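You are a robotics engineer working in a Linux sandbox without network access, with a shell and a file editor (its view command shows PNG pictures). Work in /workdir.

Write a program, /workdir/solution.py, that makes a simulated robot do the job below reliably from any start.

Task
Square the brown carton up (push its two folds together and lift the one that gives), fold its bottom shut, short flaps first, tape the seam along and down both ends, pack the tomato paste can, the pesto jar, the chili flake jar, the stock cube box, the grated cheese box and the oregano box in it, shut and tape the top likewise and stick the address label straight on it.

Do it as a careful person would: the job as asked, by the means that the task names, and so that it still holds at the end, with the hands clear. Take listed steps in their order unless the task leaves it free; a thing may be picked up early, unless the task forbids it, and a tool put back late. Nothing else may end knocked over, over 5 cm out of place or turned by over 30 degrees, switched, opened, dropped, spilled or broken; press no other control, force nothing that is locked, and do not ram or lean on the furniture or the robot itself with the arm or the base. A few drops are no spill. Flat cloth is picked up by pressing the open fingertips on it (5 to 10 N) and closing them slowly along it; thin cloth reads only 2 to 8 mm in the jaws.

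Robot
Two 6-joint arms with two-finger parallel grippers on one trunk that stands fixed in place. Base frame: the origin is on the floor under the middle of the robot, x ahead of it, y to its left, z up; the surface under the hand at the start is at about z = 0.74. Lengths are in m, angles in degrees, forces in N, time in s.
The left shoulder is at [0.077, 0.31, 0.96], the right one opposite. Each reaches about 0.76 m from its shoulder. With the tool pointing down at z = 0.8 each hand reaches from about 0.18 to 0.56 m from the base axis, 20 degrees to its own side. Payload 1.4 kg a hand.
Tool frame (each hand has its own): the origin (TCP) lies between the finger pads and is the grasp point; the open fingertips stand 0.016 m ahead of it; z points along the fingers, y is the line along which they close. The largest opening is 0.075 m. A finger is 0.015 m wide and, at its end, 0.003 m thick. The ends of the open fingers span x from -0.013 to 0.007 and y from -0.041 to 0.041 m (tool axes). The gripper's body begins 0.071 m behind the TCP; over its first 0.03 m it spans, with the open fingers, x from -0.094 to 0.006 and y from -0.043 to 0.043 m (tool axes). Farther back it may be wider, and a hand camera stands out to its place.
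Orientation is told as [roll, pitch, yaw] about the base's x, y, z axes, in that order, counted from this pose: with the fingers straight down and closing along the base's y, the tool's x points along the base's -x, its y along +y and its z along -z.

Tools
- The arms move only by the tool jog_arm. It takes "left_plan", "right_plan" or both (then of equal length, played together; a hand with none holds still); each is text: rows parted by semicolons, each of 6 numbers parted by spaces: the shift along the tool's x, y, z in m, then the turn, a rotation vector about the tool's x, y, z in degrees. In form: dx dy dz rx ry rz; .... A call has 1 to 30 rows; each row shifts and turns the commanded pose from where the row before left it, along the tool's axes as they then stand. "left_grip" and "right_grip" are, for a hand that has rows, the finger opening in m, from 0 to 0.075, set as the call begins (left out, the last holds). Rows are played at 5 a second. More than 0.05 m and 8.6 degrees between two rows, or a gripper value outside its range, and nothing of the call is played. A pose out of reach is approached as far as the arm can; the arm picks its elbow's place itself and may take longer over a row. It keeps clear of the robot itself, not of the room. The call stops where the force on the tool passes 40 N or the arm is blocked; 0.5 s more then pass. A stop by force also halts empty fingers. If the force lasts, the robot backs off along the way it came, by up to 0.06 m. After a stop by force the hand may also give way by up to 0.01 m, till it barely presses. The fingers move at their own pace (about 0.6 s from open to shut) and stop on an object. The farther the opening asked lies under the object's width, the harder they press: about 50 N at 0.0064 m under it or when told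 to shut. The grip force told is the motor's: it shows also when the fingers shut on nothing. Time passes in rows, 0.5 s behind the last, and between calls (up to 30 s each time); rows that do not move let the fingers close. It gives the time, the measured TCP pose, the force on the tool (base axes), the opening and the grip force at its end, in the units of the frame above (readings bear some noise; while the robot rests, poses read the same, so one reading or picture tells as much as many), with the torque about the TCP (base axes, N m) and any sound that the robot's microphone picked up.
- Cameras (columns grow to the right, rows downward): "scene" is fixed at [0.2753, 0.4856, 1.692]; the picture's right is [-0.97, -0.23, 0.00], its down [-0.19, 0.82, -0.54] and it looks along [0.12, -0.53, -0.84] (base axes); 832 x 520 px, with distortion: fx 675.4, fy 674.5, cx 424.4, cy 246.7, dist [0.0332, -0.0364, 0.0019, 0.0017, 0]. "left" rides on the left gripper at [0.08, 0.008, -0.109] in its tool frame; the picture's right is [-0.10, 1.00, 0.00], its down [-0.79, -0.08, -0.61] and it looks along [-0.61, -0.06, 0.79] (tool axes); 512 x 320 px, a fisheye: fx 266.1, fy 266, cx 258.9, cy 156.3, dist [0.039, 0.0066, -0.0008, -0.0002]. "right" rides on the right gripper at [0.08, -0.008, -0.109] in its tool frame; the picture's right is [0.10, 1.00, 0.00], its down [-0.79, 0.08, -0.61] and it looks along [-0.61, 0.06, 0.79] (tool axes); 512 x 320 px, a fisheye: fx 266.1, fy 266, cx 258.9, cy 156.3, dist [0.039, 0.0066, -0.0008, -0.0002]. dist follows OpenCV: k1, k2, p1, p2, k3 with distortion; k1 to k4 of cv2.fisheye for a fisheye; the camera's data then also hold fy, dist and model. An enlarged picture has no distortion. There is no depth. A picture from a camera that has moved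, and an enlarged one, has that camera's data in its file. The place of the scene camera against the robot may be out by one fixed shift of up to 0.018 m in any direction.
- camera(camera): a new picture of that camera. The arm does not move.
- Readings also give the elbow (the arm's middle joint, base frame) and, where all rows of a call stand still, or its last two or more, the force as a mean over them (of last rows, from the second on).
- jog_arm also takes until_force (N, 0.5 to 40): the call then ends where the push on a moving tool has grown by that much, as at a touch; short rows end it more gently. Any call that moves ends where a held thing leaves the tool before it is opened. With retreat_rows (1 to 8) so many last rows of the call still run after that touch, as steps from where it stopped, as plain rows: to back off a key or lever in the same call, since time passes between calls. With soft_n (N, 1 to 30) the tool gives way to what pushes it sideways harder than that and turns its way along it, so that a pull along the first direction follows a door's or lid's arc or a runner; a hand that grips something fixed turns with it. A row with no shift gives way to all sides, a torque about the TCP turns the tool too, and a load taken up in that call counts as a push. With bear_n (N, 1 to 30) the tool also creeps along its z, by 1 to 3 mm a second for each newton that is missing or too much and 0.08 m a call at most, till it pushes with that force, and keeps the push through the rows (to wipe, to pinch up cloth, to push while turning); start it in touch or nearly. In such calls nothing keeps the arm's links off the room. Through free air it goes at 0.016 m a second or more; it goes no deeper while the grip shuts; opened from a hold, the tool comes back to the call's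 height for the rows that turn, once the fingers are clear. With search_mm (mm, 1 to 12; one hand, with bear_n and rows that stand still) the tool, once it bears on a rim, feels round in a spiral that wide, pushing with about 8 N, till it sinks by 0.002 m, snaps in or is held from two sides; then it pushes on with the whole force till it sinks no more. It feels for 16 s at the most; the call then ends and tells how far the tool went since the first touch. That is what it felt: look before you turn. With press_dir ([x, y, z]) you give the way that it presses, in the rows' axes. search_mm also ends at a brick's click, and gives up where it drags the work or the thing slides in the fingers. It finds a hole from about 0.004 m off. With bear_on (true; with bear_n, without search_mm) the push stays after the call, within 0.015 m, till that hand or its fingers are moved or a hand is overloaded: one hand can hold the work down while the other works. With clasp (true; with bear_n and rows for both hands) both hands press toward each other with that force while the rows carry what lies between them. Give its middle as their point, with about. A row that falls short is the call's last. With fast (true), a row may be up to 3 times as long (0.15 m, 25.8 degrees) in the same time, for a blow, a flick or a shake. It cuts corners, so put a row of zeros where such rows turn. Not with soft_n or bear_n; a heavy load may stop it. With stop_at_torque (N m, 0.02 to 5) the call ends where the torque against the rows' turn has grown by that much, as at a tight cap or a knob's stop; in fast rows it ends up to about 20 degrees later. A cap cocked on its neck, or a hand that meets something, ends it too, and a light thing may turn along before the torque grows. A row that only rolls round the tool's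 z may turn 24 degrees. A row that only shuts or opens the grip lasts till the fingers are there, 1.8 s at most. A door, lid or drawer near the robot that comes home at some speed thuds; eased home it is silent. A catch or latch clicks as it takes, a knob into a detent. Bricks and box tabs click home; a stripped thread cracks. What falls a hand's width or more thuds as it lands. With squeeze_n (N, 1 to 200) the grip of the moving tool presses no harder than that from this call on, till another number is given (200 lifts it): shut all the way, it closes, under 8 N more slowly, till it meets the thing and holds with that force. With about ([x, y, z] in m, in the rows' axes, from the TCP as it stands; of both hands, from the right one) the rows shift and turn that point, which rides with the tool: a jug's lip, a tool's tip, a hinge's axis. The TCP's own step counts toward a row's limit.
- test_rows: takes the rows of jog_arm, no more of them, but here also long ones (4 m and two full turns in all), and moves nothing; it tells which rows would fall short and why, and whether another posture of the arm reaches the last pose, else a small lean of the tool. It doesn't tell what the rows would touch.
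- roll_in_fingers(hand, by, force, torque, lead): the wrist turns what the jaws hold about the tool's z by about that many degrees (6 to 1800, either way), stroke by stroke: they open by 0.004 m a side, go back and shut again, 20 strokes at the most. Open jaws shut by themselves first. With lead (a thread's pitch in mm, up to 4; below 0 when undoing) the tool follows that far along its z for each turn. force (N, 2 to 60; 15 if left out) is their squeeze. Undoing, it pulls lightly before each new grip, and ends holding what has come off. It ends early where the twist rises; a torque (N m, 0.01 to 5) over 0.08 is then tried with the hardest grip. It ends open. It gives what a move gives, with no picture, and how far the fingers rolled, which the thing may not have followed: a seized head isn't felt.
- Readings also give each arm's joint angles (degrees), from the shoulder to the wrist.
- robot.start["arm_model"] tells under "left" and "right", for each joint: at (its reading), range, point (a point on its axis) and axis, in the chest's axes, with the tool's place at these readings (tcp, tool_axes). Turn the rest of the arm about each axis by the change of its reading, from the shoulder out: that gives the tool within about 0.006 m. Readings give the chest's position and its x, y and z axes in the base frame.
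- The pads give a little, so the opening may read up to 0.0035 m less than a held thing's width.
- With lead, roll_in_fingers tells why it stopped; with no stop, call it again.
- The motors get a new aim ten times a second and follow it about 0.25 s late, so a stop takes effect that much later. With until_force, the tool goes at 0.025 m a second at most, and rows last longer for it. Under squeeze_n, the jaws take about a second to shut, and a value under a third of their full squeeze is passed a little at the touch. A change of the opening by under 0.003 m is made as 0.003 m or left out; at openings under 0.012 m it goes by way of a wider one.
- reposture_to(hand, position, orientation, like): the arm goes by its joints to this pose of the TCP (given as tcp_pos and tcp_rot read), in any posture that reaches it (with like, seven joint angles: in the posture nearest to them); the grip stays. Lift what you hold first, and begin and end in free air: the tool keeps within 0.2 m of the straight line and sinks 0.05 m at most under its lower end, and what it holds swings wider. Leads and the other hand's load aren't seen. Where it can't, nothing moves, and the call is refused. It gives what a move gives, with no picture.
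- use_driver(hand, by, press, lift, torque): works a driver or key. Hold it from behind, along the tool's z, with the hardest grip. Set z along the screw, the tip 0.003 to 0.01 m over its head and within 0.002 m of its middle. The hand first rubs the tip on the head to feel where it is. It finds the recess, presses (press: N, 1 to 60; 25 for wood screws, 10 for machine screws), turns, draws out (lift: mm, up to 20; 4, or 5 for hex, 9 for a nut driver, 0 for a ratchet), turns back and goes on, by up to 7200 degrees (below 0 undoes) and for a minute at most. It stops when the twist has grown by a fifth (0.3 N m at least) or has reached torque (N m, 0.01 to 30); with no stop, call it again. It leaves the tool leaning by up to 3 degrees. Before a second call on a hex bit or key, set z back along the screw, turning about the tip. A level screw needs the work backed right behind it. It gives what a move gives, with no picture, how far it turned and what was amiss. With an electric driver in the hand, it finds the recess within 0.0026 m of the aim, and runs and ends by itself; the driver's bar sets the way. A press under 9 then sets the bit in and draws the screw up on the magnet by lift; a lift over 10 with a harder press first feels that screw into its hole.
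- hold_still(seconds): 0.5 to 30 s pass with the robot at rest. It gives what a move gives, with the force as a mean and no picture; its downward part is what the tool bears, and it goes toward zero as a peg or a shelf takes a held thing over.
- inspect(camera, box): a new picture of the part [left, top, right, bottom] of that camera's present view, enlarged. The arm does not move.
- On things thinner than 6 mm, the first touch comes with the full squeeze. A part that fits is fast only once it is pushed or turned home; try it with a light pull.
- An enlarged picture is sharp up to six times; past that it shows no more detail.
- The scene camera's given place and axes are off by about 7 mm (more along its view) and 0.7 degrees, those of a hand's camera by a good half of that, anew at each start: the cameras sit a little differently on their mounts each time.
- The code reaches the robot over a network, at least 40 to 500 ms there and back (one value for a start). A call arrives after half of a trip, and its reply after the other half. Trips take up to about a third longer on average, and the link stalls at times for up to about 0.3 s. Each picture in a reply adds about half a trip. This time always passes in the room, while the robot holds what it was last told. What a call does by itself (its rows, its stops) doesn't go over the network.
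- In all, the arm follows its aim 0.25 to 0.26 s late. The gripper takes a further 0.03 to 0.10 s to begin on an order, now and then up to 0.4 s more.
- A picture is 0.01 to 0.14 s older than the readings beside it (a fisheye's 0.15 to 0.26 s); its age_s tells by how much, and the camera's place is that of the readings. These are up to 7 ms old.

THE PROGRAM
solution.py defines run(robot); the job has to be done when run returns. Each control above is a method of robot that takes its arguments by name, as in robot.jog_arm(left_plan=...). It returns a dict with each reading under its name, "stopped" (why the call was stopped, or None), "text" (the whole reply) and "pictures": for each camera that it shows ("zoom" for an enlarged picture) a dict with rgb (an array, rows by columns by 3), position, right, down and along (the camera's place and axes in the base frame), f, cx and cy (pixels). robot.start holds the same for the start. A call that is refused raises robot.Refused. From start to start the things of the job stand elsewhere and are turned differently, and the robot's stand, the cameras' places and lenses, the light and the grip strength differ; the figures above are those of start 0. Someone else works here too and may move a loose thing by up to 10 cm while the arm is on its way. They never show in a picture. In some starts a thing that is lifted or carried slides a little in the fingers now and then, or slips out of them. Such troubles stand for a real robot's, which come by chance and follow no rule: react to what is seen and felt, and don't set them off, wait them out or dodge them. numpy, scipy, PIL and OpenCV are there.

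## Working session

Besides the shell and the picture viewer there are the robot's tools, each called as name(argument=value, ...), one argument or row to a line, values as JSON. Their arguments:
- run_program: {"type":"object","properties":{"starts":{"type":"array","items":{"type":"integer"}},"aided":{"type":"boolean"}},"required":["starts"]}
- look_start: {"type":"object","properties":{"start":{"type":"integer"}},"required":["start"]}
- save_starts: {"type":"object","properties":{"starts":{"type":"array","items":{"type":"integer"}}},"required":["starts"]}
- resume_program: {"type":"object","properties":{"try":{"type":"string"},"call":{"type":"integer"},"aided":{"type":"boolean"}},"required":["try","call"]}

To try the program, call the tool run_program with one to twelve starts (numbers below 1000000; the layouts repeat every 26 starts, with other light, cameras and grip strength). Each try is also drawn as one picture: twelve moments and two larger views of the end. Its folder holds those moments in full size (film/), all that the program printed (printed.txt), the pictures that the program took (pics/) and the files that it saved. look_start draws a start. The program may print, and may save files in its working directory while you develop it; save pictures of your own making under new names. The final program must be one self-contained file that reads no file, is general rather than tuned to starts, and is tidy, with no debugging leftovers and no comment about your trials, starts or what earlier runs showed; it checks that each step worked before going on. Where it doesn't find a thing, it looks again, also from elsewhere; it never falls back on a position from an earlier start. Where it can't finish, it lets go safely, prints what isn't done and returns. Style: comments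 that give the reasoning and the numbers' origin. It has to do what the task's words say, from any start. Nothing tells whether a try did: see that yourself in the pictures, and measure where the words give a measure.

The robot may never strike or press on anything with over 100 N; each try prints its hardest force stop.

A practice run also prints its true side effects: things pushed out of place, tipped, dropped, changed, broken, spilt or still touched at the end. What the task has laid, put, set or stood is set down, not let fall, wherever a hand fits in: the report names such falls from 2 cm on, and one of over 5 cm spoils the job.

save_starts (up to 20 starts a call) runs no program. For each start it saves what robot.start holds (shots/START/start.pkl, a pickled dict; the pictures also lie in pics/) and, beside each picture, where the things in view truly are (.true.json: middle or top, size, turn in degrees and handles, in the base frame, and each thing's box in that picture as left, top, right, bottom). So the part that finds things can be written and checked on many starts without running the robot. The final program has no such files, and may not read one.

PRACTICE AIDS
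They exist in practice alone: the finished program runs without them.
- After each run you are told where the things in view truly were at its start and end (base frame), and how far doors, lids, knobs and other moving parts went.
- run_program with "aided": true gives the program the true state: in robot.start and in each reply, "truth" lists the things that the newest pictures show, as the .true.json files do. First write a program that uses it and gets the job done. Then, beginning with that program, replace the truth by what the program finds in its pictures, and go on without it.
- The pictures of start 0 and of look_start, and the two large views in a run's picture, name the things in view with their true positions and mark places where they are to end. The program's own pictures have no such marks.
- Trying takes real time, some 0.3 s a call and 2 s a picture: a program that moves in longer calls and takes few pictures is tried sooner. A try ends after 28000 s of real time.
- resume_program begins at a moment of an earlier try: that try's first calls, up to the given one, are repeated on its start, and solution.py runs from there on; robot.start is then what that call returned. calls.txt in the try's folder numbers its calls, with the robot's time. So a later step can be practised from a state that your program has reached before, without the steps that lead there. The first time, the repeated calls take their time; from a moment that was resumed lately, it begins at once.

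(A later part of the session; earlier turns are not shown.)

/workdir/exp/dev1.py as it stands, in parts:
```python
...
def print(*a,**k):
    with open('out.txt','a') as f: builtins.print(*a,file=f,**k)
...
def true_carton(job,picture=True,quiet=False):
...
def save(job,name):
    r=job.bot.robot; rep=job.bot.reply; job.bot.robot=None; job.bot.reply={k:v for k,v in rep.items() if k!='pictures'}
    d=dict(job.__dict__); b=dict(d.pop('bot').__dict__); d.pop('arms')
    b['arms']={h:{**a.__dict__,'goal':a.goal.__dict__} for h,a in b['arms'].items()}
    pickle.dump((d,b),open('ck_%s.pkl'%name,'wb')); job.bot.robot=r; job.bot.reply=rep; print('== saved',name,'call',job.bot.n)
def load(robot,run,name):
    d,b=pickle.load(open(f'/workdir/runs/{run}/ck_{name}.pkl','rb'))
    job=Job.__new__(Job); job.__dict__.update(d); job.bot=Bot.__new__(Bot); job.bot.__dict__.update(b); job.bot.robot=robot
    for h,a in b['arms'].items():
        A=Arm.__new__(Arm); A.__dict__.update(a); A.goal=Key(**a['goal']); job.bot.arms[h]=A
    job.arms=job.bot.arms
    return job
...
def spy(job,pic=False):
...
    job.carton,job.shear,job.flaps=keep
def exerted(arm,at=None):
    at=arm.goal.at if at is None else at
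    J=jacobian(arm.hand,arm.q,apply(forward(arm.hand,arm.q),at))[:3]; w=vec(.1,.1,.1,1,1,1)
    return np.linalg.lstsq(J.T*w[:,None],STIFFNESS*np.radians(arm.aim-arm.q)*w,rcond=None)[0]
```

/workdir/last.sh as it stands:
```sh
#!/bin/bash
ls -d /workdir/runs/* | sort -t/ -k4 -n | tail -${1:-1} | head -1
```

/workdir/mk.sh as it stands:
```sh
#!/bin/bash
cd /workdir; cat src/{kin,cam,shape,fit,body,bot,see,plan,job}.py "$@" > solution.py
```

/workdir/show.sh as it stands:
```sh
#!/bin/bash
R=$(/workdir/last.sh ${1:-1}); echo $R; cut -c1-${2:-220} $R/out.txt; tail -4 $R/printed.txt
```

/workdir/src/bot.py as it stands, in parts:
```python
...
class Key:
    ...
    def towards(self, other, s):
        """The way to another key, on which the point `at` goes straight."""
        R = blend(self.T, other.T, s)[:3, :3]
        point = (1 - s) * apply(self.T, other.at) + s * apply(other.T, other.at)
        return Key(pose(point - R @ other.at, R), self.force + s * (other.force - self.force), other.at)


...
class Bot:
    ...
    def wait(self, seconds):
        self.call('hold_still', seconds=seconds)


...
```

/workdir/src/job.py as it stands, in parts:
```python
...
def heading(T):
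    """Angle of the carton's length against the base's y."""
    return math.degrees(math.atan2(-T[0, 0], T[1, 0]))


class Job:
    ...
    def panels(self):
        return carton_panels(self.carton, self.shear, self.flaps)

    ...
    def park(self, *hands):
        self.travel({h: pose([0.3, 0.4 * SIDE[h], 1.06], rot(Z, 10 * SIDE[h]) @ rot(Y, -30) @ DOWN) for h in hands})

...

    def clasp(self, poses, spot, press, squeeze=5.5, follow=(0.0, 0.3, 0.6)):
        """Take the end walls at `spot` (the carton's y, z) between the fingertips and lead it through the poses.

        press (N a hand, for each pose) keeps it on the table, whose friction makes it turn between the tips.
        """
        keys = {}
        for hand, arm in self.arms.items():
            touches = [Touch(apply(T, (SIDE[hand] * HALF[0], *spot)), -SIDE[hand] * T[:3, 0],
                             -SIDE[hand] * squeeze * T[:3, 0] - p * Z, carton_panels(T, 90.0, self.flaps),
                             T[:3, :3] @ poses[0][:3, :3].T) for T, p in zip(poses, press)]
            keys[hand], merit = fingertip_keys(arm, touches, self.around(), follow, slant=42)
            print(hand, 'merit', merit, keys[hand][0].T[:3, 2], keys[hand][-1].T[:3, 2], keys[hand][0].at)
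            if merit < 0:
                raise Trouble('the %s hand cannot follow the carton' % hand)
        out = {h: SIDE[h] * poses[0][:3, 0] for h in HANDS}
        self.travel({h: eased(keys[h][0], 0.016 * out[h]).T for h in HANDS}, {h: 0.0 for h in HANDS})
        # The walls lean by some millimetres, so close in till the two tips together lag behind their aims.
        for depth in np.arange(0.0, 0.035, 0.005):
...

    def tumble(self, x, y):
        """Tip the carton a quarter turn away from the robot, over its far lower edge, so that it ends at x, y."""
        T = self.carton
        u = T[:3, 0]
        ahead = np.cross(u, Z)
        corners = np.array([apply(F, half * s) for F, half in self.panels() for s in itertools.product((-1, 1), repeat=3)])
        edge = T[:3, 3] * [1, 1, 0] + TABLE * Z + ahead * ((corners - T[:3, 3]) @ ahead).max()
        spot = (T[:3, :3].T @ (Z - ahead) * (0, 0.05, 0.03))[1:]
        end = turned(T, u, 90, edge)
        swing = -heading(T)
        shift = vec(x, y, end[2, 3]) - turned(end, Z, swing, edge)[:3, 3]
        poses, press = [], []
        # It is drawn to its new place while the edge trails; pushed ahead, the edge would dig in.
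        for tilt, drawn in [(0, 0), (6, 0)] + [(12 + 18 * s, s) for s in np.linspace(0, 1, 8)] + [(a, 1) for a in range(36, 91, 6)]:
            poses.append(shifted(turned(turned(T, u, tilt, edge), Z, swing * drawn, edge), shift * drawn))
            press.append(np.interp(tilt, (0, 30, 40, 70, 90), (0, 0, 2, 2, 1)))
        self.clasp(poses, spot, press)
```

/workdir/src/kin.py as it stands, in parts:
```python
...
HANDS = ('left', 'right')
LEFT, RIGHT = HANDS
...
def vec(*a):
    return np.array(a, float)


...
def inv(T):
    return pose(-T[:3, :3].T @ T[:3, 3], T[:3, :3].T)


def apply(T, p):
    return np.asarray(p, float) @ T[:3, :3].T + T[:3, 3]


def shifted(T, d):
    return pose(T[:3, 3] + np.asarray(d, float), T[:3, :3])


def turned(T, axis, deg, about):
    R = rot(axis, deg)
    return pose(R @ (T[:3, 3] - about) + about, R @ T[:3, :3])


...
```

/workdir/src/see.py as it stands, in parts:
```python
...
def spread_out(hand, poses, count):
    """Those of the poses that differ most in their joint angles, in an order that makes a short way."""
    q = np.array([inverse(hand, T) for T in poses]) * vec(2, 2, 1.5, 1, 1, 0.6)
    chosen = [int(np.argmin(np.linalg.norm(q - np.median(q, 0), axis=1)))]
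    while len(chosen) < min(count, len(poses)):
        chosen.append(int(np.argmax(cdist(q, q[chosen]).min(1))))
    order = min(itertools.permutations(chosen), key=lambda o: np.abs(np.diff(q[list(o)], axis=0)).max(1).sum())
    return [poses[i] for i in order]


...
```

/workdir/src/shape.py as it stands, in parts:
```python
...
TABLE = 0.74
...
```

```bash
cd /workdir; ./show.sh | grep -v "^[0-9]* t.*d=[-0-9,]* $"
```

```text
/workdir/runs/045_start7
left merit 1.727613037267815 [ 0.026 -0.647 -0.762] [ 0.026 -0.647 -0.762] [ 0.007 -0.003  0.016]
right merit 1.6414993002745861 [ 0.52   0.702 -0.487] [ 0.27   0.649 -0.711] [0.007 0.003 0.016]
66 t137 C337,-91,742 y-77 t0 bw=91.9 lw=88.1 rw=88.1 | l d=-1,0,1 | r d=2,-2,-1  rot 0,0,0 on walls ['50,-7,-31', '-49,1,-29']
67 t138 C337,-91,742 y-77 t0 bw=90.1 lw=89.9 rw=89.9 | l d=-1,1,1 | r d=2,-2,-2  rot 0,0,0 on walls ['50,1,-30', '-49,1,-28']
68 t139 C338,-90,742 y-77 t0 bw=90.8 lw=89.2 rw=89.2 | l d=-2,4,-3 | r d=8,-7,-3  rot 0,0,1 on walls ['47,2,-31', '-47,2,-26']
felt {'left': np.float64(-0.005311411670039286), 'right': np.float64(-0.0015836670716833953)}
69 t140 C334,-91,744 y-79 t1 bw=90.8 lw=89.2 rw=89.2 | l d=2,1,0 | r d=0,0,-1  rot 0,1,-2 on walls ['46,1,-31', '-47,1,-27']
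70 t142 C326,-93,777 y-81 t16 bw=90.8 lw=89.2 rw=89.2 | l d=2,1,-1 | r d=-1,-1,-2  rot -3,16,-4 on walls ['47,1,-32', '-47,1,-27']
71 t143 C293,-101,794 y-86 t23 bw=90.8 lw=89.2 rw=89.2 | l d=1,1,0 | r d=0,0,-2  rot -3,23,-8 on walls ['47,1,-32', '-48,2,-27']
72 t145 C264,-108,811 y-91 t31 bw=91.4 lw=88.6 rw=88.6 | l d=1,1,0 | r d=1,0,-2  rot -3,31,-13 on walls ['48,1,-32', '-48,1,-28']
73 t146 C355,-102,781 y-86 t14 bw=98.5 lw=81.5 rw=81.5 | l d=0,0,0 | r d=-3,1,-3  rot -7,12,-9 on walls ['100,3,-15', '-71,-1,-30']
74 t148 C369,-94,742 y-81 t0 bw=101.2 lw=78.8 rw=78.8 | l d=1,-5,5 | r d=-5,6,3  rot 0,0,-3 on walls ['127,-4,87', '-122,21,45']
75 t150 C369,-94,742 y-81 t0 bw=101.2 ftf=1 lw=78.8 rw=78.8 | l d=1,-7,6 | r d=-4,7,4  rot 0,0,-3 on walls ['102,13,146', '-97,7,106']
76 t152 C369,-94,742 y-81 t0 bw=101.2 ftf=1 lw=78.8 rw=78.8 | l d=1,-7,7 | r d=-3,8,6  rot 0,0,-3 on walls ['91,19,165', '-86,3,126']
77 t153 C369,-94,742 y-81 t0 bw=101.2 ftf=1 lw=78.8 rw=78.8 | l d=0,0,-1 | r d=1,-1,-1  rot 7,-90,7 on walls ['79,-3,167', '-84,-23,126']
true carton 369,-94,829 phi 9.1 moved -101,16,-47 [  7.1 -89.7   7.3] res 0.0009 79 t156 C369,-94,742 y-81 t0 bw=101.2 rw=78.8 | l d=0,1,1 | r d=1,0,0 
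left merit 1.7799984213999793 [ 0.03  -0.645 -0.764] [ 0.03  -0.645 -0.764] [ 0.007 -0.003  0.016]
right merit 1.6854966425544675 [ 0.488  0.687 -0.539] [ 0.21   0.649 -0.731] [0.007 0.003 0.016]
81 t163 C369,-94,742 y-81 t0 bw=91.5 lw=88.5 rw=88.5 | l d=-1,1,1 | r d=1,-1,-1  rot 0,0,0 on walls ['50,-7,-30', '-49,1,-29']
82 t164 C369,-94,742 y-81 t0 bw=89.9 lw=90.1 rw=90.1 | l d=-1,2,1 | r d=2,-2,-1  rot 0,0,0 on walls ['50,1,-31', '-49,1,-28']
83 t164 C370,-94,742 y-81 t0 bw=90.5 lw=89.5 rw=89.5 | l d=-1,5,-2 | r d=7,-7,-4  rot 0,0,0 on walls ['48,2,-31', '-47,1,-25']
felt {'left': np.float64(-0.004468369805334239), 'right': np.float64(-0.002153345515939612)}
84 t166 C364,-94,744 y-83 t1 bw=91 lw=89 rw=89 | l d=2,1,1 | r d=-1,0,-1  rot 0,1,-2 on walls ['47,1,-30', '-47,2,-25']
85 t168 C352,-95,779 y-84 t16 bw=91.1 lw=88.9 rw=88.9 | l d=2,1,0 | r d=0,0,0  rot -2,16,-3 on walls ['47,1,-31', '-48,1,-25']
86 t170 C306,-101,796 y-87 t24 bw=91.1 lw=88.9 rw=88.9 | l d=1,0,1 | r d=0,-1,-2  rot -2,24,-6 on walls ['48,1,-31', '-48,2,-26']
87 t171 C263,-108,811 y-91 t31 bw=91.1 lw=88.9 rw=88.9 | l d=1,0,0 | r d=0,-1,-3  rot -2,31,-10 on walls ['48,1,-32', '-48,1,-26']
88 t173 C359,-95,742 y-73 t0 bw=97.2 lw=82.8 rw=82.8 | l d=3,-4,3 | r d=-5,4,0  rot 0,0,8 on walls ['132,4,45', '-127,19,-29']
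89 t175 C359,-95,742 y-73 t0 bw=97.2 lw=82.8 rw=82.8 | l d=1,-5,3 | r d=-4,6,4  rot 0,0,8 on walls ['126,25,108', '-124,1,36']
90 t177 C359,-95,742 y-73 t0 bw=97.2 ftf=1 lw=82.8 rw=82.8 | l d=1,-7,6 | r d=-2,7,6  rot 0,0,8 on walls ['104,47,165', '-101,-20,96']
91 t178 C359,-95,742 y-73 t0 bw=97.2 ftf=1 lw=82.8 rw=82.8 | l d=1,-7,6 | r d=-2,9,8  rot 0,0,8 on walls ['91,55,183', '-90,-25,115']
92 t180 C359,-95,742 y-73 t0 bw=97.2 ftf=1 lw=82.8 rw=82.8 | l d=1,0,-1 | r d=2,0,1  rot 13,-89,13 on walls ['81,33,189', '-86,-51,111']
true carton 359,-95,829 phi 17.0 moved -111,15,-47 [ 13.5 -89.4  13.5] res 0.0013 94 t183 C359,-95,742 y-73 t0 bw=97.2 rw=82.8 | l d=1,0,2 | r d=4,-1,0 
left merit 1.7329705119585004 [ 0.026 -0.647 -0.762] [ 0.026 -0.647 -0.762] [ 0.007 -0.003  0.016]
right merit 1.6535236031691676 [ 0.42   0.711 -0.565] [ 0.155  0.643 -0.75 ] [ 0.007 -0.003  0.016]
96 t191 C359,-95,742 y-73 t0 bw=91.8 lw=88.2 rw=88.2 | l d=0,1,0 | r d=2,-1,0  rot 0,0,0 on walls ['50,-6,-30', '-50,0,-28']
97 t191 C359,-95,742 y-73 t0 bw=90 lw=90 rw=90 | l d=-1,2,0 | r d=3,-2,-1  rot 0,0,0 on walls ['50,1,-31', '-50,1,-28']
98 t193 C359,-95,742 y-73 t0 bw=90.7 lw=89.3 rw=89.3 | l d=-4,4,-1 | r d=9,-6,-5  rot 0,0,0 on walls ['49,2,-31', '-45,1,-22']
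felt {'left': np.float64(-0.005017348511761963), 'right': np.float64(-0.0013000912097435521)}
99 t194 C360,-94,743 y-73 t0 bw=90.9 lw=89.1 rw=89.1 | l d=1,1,0 | r d=1,0,0  rot 0,0,0 on walls ['48,1,-31', '-50,1,-31']
100 t196 C386,-104,761 y-77 t9 bw=76.3 lw=103.7 rw=103.7 | l d=5,-3,3 | r d=-4,4,3  rot 8,3,-4 on walls ['54,1,-30', '-90,5,-32']
101 t198 C383,-103,742 y-77 t0 bw=87.6 lw=92.4 rw=92.4 | l d=6,-8,9 | r d=-5,7,7  rot 0,0,-4 on walls ['112,4,-37', '-110,16,-68']
102 t199 C383,-103,742 y-77 t0 bw=87.6 lw=92.4 rw=92.4 | l d=3,-8,10 | r d=-4,7,6  rot 0,0,-4 on walls ['124,12,-48', '-122,12,-105']
103 t201 C383,-103,742 y-77 t0 bw=87.6 lw=92.4 rw=92.4 | l d=1,-5,4 | r d=-5,4,0  rot 0,0,-4 on walls ['130,25,16', '-128,-5,-42']
104 t203 C383,-103,742 y-77 t0 bw=87.6 lw=92.4 rw=92.4 | l d=2,-6,5 | r d=-3,4,1  rot 0,0,-4 on walls ['122,40,82', '-120,-21,25']
105 t205 C383,-103,742 y-77 t0 bw=87.6 ftf=0.8 lw=92.4 rw=92.4 | l d=0,-6,5 | r d=-2,6,3  rot 0,0,-4 on walls ['94,53,140', '-93,-32,86']
106 t206 C383,-103,742 y-77 t0 bw=87.6 ftf=0.8 lw=92.4 rw=92.4 | l d=0,-7,7 | r d=-2,6,4  rot 0,0,-4 on walls ['81,57,157', '-80,-35,104']
107 t208 C383,-103,742 y-77 t0 bw=87.6 ftf=0.8 lw=92.4 rw=92.4 | l d=-1,1,-1 | r d=2,0,0  rot 10,-90,10 on walls ['74,34,161', '-75,-57,103']
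true carton 383,-103,829 phi 13.2 moved -87,7,-47 [ 10.4 -89.5  10.3] res 0.0011 109 t211 C383,-103,742 y-77 t0 bw=87.6 rw=92.4 | l d=1,1,2 | r d=2,1,-3 
== saved up call 109
```

```bash
cd /workdir; cat > exp/f1.py <<'E'
class Stop(Exception): pass
def run(robot):
    job=load(robot,'043_start7','up'); job.chunk=3
    mv=job.bot.move; n=[0]
    def F(): print('      F',[exerted(a).round(1) for a in job.arms.values()])
    def move(paths,*a,**k):
        n[0]+=1
        if n[0]<8: mv(paths,*a,**k); return
        spy(job); F(); job.bot.wait(3); spy(job); F()
        K={h:job.arms[h].goal for h in HANDS}
        for i in range(2):
            for s in (0.2,0.4,0.6,0.8,1):
                mv({h:[K[h].towards(paths[h][i],s)] for h in HANDS}); spy(job); F()
            K={h:paths[h][i] for h in HANDS}
        raise Stop
    job.bot.move=move
    try: job.tumble(0.47,-0.11)
    except Stop: pass
E
./mk.sh exp/dev1.py exp/f1.py; python3 dry.py 7
```

```text
dry ok, robot time 18, cpu 2
```

resume_program(
  try="runs/043_start7",
  call=64,
  aided=true,
)

```text
start 7: the program ran to its end; ended at 158 s after 19 calls; force stops 0; side effects: none; picture: runs/046_start7/film.png
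truly, at the start (base frame, m): brown carton middle [0.451, -0.115, 0.742], turned -85.0 degrees; tomato paste can middle [0.545, 0.136, 0.78], turned 83.0 degrees; brown carton inside top [0.407, -0.119, 0.828], turned -85.0 degrees; pesto jar middle [0.447, 0.14, 0.782], turned 88.0 degrees; chili flake jar middle [0.349, 0.143, 0.784], turned 93.0 degrees; stock cube box middle [0.548, 0.236, 0.764], turned 87.0 degrees; grated cheese box middle [0.45, 0.24, 0.778], turned 92.0 degrees; oregano box middle [0.352, 0.243, 0.774], turned 86.0 degrees; address label middle [0.608, -0.493, 0.815], turned -89.0 degrees; brown carton front bottom flap middle [0.357, -0.123, 0.742], turned to 0.0 degrees (shut 90.0, open 0.0); brown carton left bottom flap middle [0.358, -0.088, 0.749], turned to 0.0 degrees (shut 90.0, open 0.0); brown carton back bottom flap middle [0.373, -0.293, 0.752], turned to 0.0 degrees (shut 90.0, open 0.0); brown carton left wall middle [0.448, -0.08, 0.749], turned to 2.0 degrees (shut 90.0, open 0.0); brown carton back wall middle [0.467, -0.284, 0.752], turned to 178.0 degrees (shut 90.0, open 0.0); brown carton left top flap middle [0.537, -0.072, 0.749], turned to 0.0 degrees (shut 90.0, open 0.0); brown carton front top flap middle [0.544, -0.106, 0.742], turned to 0.0 degrees (shut 90.0, open 0.0)
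truly, at the end (base frame, m): brown carton middle [0.328, -0.102, 0.742], turned -92.0 degrees; tomato paste can middle [0.545, 0.137, 0.78], turned 83.0 degrees; pesto jar middle [0.446, 0.142, 0.782], turned 88.0 degrees; chili flake jar middle [0.349, 0.143, 0.784], turned 93.0 degrees; stock cube box middle [0.548, 0.236, 0.764], turned 87.0 degrees; grated cheese box middle [0.45, 0.24, 0.778], turned 92.0 degrees; oregano box middle [0.352, 0.243, 0.774], turned 86.0 degrees; address label middle [0.608, -0.493, 0.815], turned -89.0 degrees; brown carton left wall middle [0.332, 0.016, 0.829], turned to 87.9 degrees (shut 90.0, open 0.0); brown carton right wall middle [0.324, -0.227, 0.829], turned to 87.9 degrees (shut 90.0, open 0.0); brown carton back wall middle [0.328, -0.109, 0.915], turned to 92.1 degrees (shut 90.0, open 0.0); brown carton left top flap middle [0.422, 0.014, 0.829], turned to 0.0 degrees (shut 90.0, open 0.0); brown carton right top flap middle [0.414, -0.23, 0.828], turned to -0.0 degrees (shut 90.0, open 0.0); brown carton back top flap middle [0.422, -0.111, 0.915], turned to 0.2 degrees (shut 90.0, open 0.0); brown carton right bottom flap middle [0.235, -0.225, 0.828], turned to 0.1 degrees (shut 90.0, open 0.0); brown carton left bottom flap middle [0.242, 0.019, 0.829], turned to -0.0 degrees (shut 90.0, open 0.0)
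truly, parts that move: brown carton front bottom flap turns from 90 (shut) to 0 (open) degrees: 0 at the start, 0 to 0 on the way, 0 at the end; brown carton left bottom flap turns from 90 (shut) to 0 (open) degrees: 0 at the start, 0 to 0 on the way, -0 at the end; brown carton back bottom flap turns from 90 (shut) to 0 (open) degrees: 0 at the start, 0 to 0.1 on the way, 0.1 at the end; brown carton left wall turns from 90 (shut) to 0 (open) degrees: 2 at the start, 2 to 89.9 on the way, 87.9 at the end; brown carton back wall turns from 90 (shut) to 0 (open) degrees: 178 at the start, 90.1 to 178 on the way, 92.1 at the end; brown carton left top flap turns from 90 (shut) to 0 (open) degrees: 0 at the start, 0 to 0 on the way, 0 at the end; brown carton front top flap turns from 90 (shut) to 0 (open) degrees: 0 at the start, 0 to 0 on the way, 0 at the end; brown carton right bottom flap turns from 90 (shut) to 0 (open) degrees: -0 at the start, -0 to 0.1 on the way, 0.1 at the end
```

```bash
cd /workdir; ./show.sh | grep -v "^[0-9]* t.*d=[-0-9,]* $" | paste -sd' ' | sed -e 's/ \([0-9]* t[0-9]* C\)/\n\1/g' -e 's/  */ /g' -e 's/array//g' -e 's/bw=[0-9.]* //' -e 's/rw=[0-9.]* //'; tail -5 $(./last.sh)/calls.txt | cut -c1-300
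```

```text
/workdir/runs/046_start7 left merit 1.727613037267815 [ 0.026 -0.647 -0.762] [ 0.026 -0.647 -0.762] [ 0.007 -0.003 0.016] right merit 1.6414993002745861 [ 0.52 0.702 -0.487] [ 0.27 0.649 -0.711] [0.007 0.003 0.016] felt {'left': np.float64(-0.00459550443766864), 'right': np.float64(-0.001624016691991771)}
72 t145 C260,-109,813 y-92 t33 lw=89.4 | l d=1,0,1 | r d=-1,0,-2 rot -3,33,-14 on walls ['47,1,-33', '-47,2,-27'] F [([-0.6, -8.7, -2.5]), ([-0.9, 3.1, 2.1])]
73 t148 C260,-109,814 y-92 t33 bw=90.6 lw=89.4 rw=89.4 | l d=1,0,1 | r d=-1,0,-2 rot -3,33,-14 on walls ['47,1,-33', '-47,1,-27'] F [([-0.6, -8.6, -2.4]), ([-0.9, 3. , 2.3])]
74 t149 C262,-109,816 y-92 t34 bw=90.7 lw=89.3 rw=89.3 | l d=1,0,1 | r d=-1,0,-1 rot -3,34,-14 on walls ['47,1,-32', '-47,1,-27'] F [([-0.7, -8.3, -2.4]), ([-0.3, 4.7, 0.7])]
75 t150 C266,-109,817 y-92 t34 bw=90.7 lw=89.3 rw=89.3 | l d=2,1,0 | r d=-1,0,-1 rot -3,34,-14 on walls ['47,1,-32', '-47,2,-27'] F [([-0.9, -7.9, -2.4]), ([-0.7, 4. , 0.9])]
76 t151 C270,-109,818 y-92 t34 bw=90.7 lw=89.3 rw=89.3 | l d=2,1,-1 | r d=0,0,-2 rot -3,34,-14 on walls ['46,1,-32', '-47,1,-27'] F [([-0.7, -6. , -1.2]), ([-1.9, 1.8, 2.4])]
77 t152 C275,-109,819 y-92 t34 bw=90.7 lw=89.3 rw=89.3 | l d=3,0,0 | r d=-2,0,-2 rot -3,34,-14 on walls ['47,1,-32', '-47,1,-27'] F [([-0.6, -7.7, -2.5]), ([-0.3, 3.9, 0.8])]
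78 t153 C278,-109,820 y-92 t34 bw=90.7 lw=89.3 rw=89.3 | l d=2,1,-1 | r d=-1,0,-3 rot -3,34,-14 on walls ['47,1,-32', '-47,1,-27'] F [([-0.2, -6.7, -1.6]), ([-1. , 2.5, 1.6])]
79 t154 C283,-109,821 y-92 t34 bw=90.7 lw=89.3 rw=89.3 | l d=1,1,-1 | r d=-1,0,-2 rot -4,34,-14 on walls ['47,1,-32', '-48,1,-27'] F [([-0.3, -6.4, -1.6]), ([-0.4, 3.3, 0.6])]
80 t155 C288,-109,822 y-92 t34 bw=90.7 lw=89.3 rw=89.3 | l d=1,1,0 | r d=-1,0,-3 rot -3,34,-14 on walls ['47,1,-33', '-47,1,-27'] F [([-0.6, -7. , -2.3]), ([-0.1, 3.5, 0.7])]
81 t156 C290,-108,804 y-91 t29 bw=90.8 lw=89.2 rw=89.2 | l d=2,1,-1 | r d=-3,0,-2 rot -3,29,-13 on walls ['67,1,-25', '-67,1,-24'] F [([-0.6, -6.7, -2. ]), ([ 0.8, 5.3, -1. ])]
82 t157 C328,-102,742 y-92 t0 bw=92.1 lw=87.9 rw=87.9 | l d=1,-4,4 | r d=-6,5,1 rot 0,0,-14 on walls ['128,6,16', '-125,5,15'] F [([-0.2, -2.6, -1.4]), ([ 0.2, 1.6, -0.2])]
83 t158 C328,-102,742 y-92 t0 bw=92.1 lw=87.9 rw=87.9 | l d=2,-4,4 | r d=-6,6,2 rot 0,0,-14 on walls ['129,6,22', '-127,7,20'] F [([-0.3, -2.7, -1.9]), ([-1. , -0.5, 0.6])]
79 153.9 s jog_arm
80 154.8 s jog_arm
81 155.7 s jog_arm
82 156.6 s jog_arm
83 157.5 s jog_arm
```

```bash
cd /workdir; python3 - <<'E'
s=open('src/job.py').read()
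a=s.index("    def tumble(")
s=s[:a]+'''    def tumble(self, x, y, phi, back, up):
        """Tip the carton a quarter turn away from the robot, so that it ends at x, y, turned to phi.

        The tips take it `back` and `up` from its middle.  As they rise, its weight turns it between
        them with its far lower edge trailing on the table; that edge swings through under the tips,
        and as they sink again it takes the carton the rest of the way.
        """
        T = self.carton
        u = T[:3, 0]
        ahead = np.cross(u, Z)
        corners = np.array([apply(F, half * s) for F, half in self.panels() for s in itertools.product((-1, 1), repeat=3)])
        edge = T[:3, 3] * [1, 1, 0] + TABLE * Z + ahead * ((corners - T[:3, 3]) @ ahead).max()
        spot = T[:3, 3] + up * Z - back * ahead
        over = math.degrees(math.atan2((edge - spot) @ ahead, spot[2] - TABLE))
        held = apply(inv(T), spot)

        def landing(tilt):
            swung = turned(turned(T, u, 90, edge), Z, phi - heading(T), edge)
            return shifted(turned(turned(T, u, tilt, edge), Z, phi - heading(T), edge), vec(x, y, swung[2, 3]) - swung[:3, 3])

        swung = min(90.0, over + 27)
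        goal = apply(landing(swung), held)
        poses = []
        for tilt in np.linspace(0, over, 9):
            share = np.clip((tilt - 5) / (over - 5), 0, 1)
            P = turned(turned(T, u, tilt, edge), Z, share * (phi - heading(T)), edge)
            poses.append(shifted(P, (spot + share * (goal - spot) - apply(P, held)) * [1, 1, 0] + 0.007 * share * Z))
        top = apply(poses[-1], held)
        poses += [shifted(landing(swung), top - goal)] + [landing(tilt) for tilt in np.linspace(swung, 90, 1 + int((95 - swung) / 6))]
        self.clasp(poses + [shifted(poses[-1], -0.002 * Z)], held[1:])
        self.carton = poses[-1]
'''
s=s.replace("def clasp(self, poses, spot, press, squeeze=5.5","def clasp(self, poses, spot, squeeze=5.5").replace(''' and lead it through the poses.

        press (N a hand, for each pose) keeps it on the table, whose friction makes it turn between the tips.
        """''',''' and lead it through the poses."""''').replace(" * T[:3, 0] - p * Z, carton"," * T[:3, 0], carton").replace("for T, p in zip(poses, press)]","for T in poses]")
open('src/job.py','w').write(s)
E
cat > exp/f1.py <<'E'
def run(robot):
    job=load(robot,'037_start7','square'); job.chunk=3
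    mv=job.bot.move
    def move(*a,**k):
        mv(*a,**k); spy(job)
    for i in range(3):
        job.bot.move=move
        job.tumble(0.43,-0.11,0,0.032,0.0); del job.bot.move;  job.park(LEFT,RIGHT); true_carton(job)
        if job.carton[2,2]<-0.9: break
    save(job,'up')
E
./mk.sh exp/dev1.py exp/f1.py; python3 dry.py 7; head -3 tmp/dry/out.txt
```

```text
dry ok, robot time 20, cpu 2
left merit 1.6252334880055987 [ 0.346 -0.647 -0.679] [-0.001 -0.657 -0.754] [ 0.007 -0.003  0.016]
right merit 1.7405894527187016 [ 0.656  0.673 -0.343] [ 0.121  0.65  -0.75 ] [0.007 0.003 0.016]
felt {'left': np.float64(0.0), 'right': np.float64(0.0)}
```

```bash
cd /workdir; ls; cat exp/f1.py; cat exp/dev1.py; wc -l src/*.py
```

```text
dev.py
dry.py
exp
last.sh
mk.sh
mk0.sh
pics
runs
shots
show.sh
solution.py
src
start0
tmp
tools_montage.py
def run(robot):
    job=load(robot,'037_start7','square'); job.chunk=3
    mv=job.bot.move
    def move(*a,**k):
        mv(*a,**k); spy(job)
    for i in range(3):
        job.bot.move=move
        job.tumble(0.43,-0.11,0,0.032,0.0); del job.bot.move;  job.park(LEFT,RIGHT); true_carton(job)
        if job.carton[2,2]<-0.9: break
    save(job,'up')


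# ---------------- dev helpers ----------------
import pickle, builtins, time, copy
np.set_printoptions(precision=3,suppress=True,linewidth=170)
def print(*a,**k):
    with open('out.txt','a') as f: builtins.print(*a,file=f,**k)
def mm(v,k=1000): return ','.join('%d'%round(x*k) for x in v)
_call=Bot.call
def _logged(self,name,**k):
    r=_call(self,name,**k); self.n=getattr(self,'n',0)+1
    if not hasattr(self,'truth'): self.truth={t['name']:t for t in self.robot.start.get('truth',[])}
    self.now={t['name']:t for t in r.get('truth',[])}; self.truth.update(self.now)
    for a in r:
        if 'reach' in a or 'short' in a or 'sound' in a or 'heard' in a: print('   !',self.n,a,r[a])
    return r
Bot.call=_logged
def told(self):
    T=self.bot.now; s='%d t%.0f '%(self.bot.n,self.bot.reply['t'])
    if 'brown carton' in T: c=T['brown carton']; s+=f"C{mm(c['centre'])} y{c['yaw']:g} t{c['tilt']} "
    for n,t in sorted(T.items()):
        if 'now' in t and (abs(t['now'])>0.5 or 'wall' in n): s+=''.join(w[0] for w in n.split()[2:])+'=%g '%t['now']
    for h,a in self.arms.items(): s+='| %s d=%s '%(h[0],mm(apply(a.tool(),a.goal.at)-apply(a.goal.T,a.goal.at)))
    return s
Job.told=told; Job.chunk=4
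def wall_now(self):
    T=self.bot.now
    for n in ('left wall','right wall'):
        if 'brown carton '+n in T: return T['brown carton '+n]['now']
    return 180-T['brown carton back wall']['now']
Job.wall_now=wall_now
def true_things(job):
    for n,t in job.bot.truth.items():
        if 'size' in t and 'centre' in t and 'carton' not in n and 'label' != n[-5:]:
            job.things[n]=box(t['centre'],t['size'],t['yaw'])
    gx=job.things['goods board'][0][0,3]
    job.things['stand']=(pose([gx+0.24,0,TABLE],rot(Y,25))@pose([0.05,-0.1,0.15]),vec(0.05,0.4,0.2))
def true_carton(job,picture=True,quiet=False):
    if picture: job.bot.call('camera',camera='scene')
    T=job.bot.now; job.shear=wall_now(job); names=[]
    for w in WALLS:
        names.append('brown carton'+('' if w=='front' else ' %s wall'%w))
        for e,n in ((-1,'bottom'),(1,'top')):
            names.append('brown carton %s %s flap'%(w,n))
            if names[-1] in T: job.flaps[w,e]=T[names[-1]]['now']
    def res(x):
        P=carton_panels(job.carton@small_pose(x*[1,1,1,100,100,100]),job.shear,job.flaps)
        return np.concatenate([p[0][:3,3]-T[n]['centre'] for n,p in zip(names,P) if n in T]+[x*1e-3])
    s=least_squares(res,np.zeros(6)); old=job.carton; job.carton=job.carton@small_pose(s.x*[1,1,1,100,100,100])
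    if not quiet: print('true carton',mm(job.carton[:3,3]),'phi %.1f'%heading(job.carton),'moved',mm(job.carton[:3,3]-old[:3,3]),rotvec(job.carton[:3,:3]@old[:3,:3].T).round(1),'res %.4f'%np.abs(s.fun).max(),job.told())
def save(job,name):
    r=job.bot.robot; rep=job.bot.reply; job.bot.robot=None; job.bot.reply={k:v for k,v in rep.items() if k!='pictures'}
    d=dict(job.__dict__); b=dict(d.pop('bot').__dict__); d.pop('arms')
    b['arms']={h:{**a.__dict__,'goal':a.goal.__dict__} for h,a in b['arms'].items()}
    pickle.dump((d,b),open('ck_%s.pkl'%name,'wb')); job.bot.robot=r; job.bot.reply=rep; print('== saved',name,'call',job.bot.n)
def load(robot,run,name):
    d,b=pickle.load(open(f'/workdir/runs/{run}/ck_{name}.pkl','rb'))
    job=Job.__new__(Job); job.__dict__.update(d); job.bot=Bot.__new__(Bot); job.bot.__dict__.update(b); job.bot.robot=robot
    for h,a in b['arms'].items():
        A=Arm.__new__(Arm); A.__dict__.update(a); A.goal=Key(**a['goal']); job.bot.arms[h]=A
    job.arms=job.bot.arms
    return job
def zoom(job,target,size=0.15,cam='scene'):
    V=job.bot.picture(cam); c=V.project(np.asarray(target)); w=V.f[0]*size/np.linalg.norm(V.T[:3,3]-target)
    w=min(w,V.w/2-1,V.h/2/0.63-1); c=np.clip(c,[w,w*0.63],[V.w-w,V.h-w*0.63])
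    return job.bot.call('inspect',camera=cam,box=[int(c[0]-w),int(c[1]-w*0.63),int(c[0]+w),int(c[1]+w*0.63)])
def spy(job,pic=False):
    keep=(job.carton,job.shear,dict(job.flaps)); true_carton(job,pic,True); P=job.panels()
    print(job.told(),'rot',mm(rotvec(job.carton[:3,:3]@keep[0][:3,:3].T),1),'on walls',[mm(apply(inv(P[i][0]),apply(job.arms[h].tool(),job.arms[h].goal.at))) for h,i in ((LEFT,3),(RIGHT,9))])
    job.carton,job.shear,job.flaps=keep
def exerted(arm,at=None):
    at=arm.goal.at if at is None else at
    J=jacobian(arm.hand,arm.q,apply(forward(arm.hand,arm.q),at))[:3]; w=vec(.1,.1,.1,1,1,1)
    return np.linalg.lstsq(J.T*w[:,None],STIFFNESS*np.radians(arm.aim-arm.q)*w,rcond=None)[0]
   61 src/body.py
  250 src/bot.py
   81 src/cam.py
   82 src/fit.py
  218 src/job.py
  174 src/kin.py
   80 src/plan.py
  147 src/see.py
   85 src/shape.py
 1178 total
```

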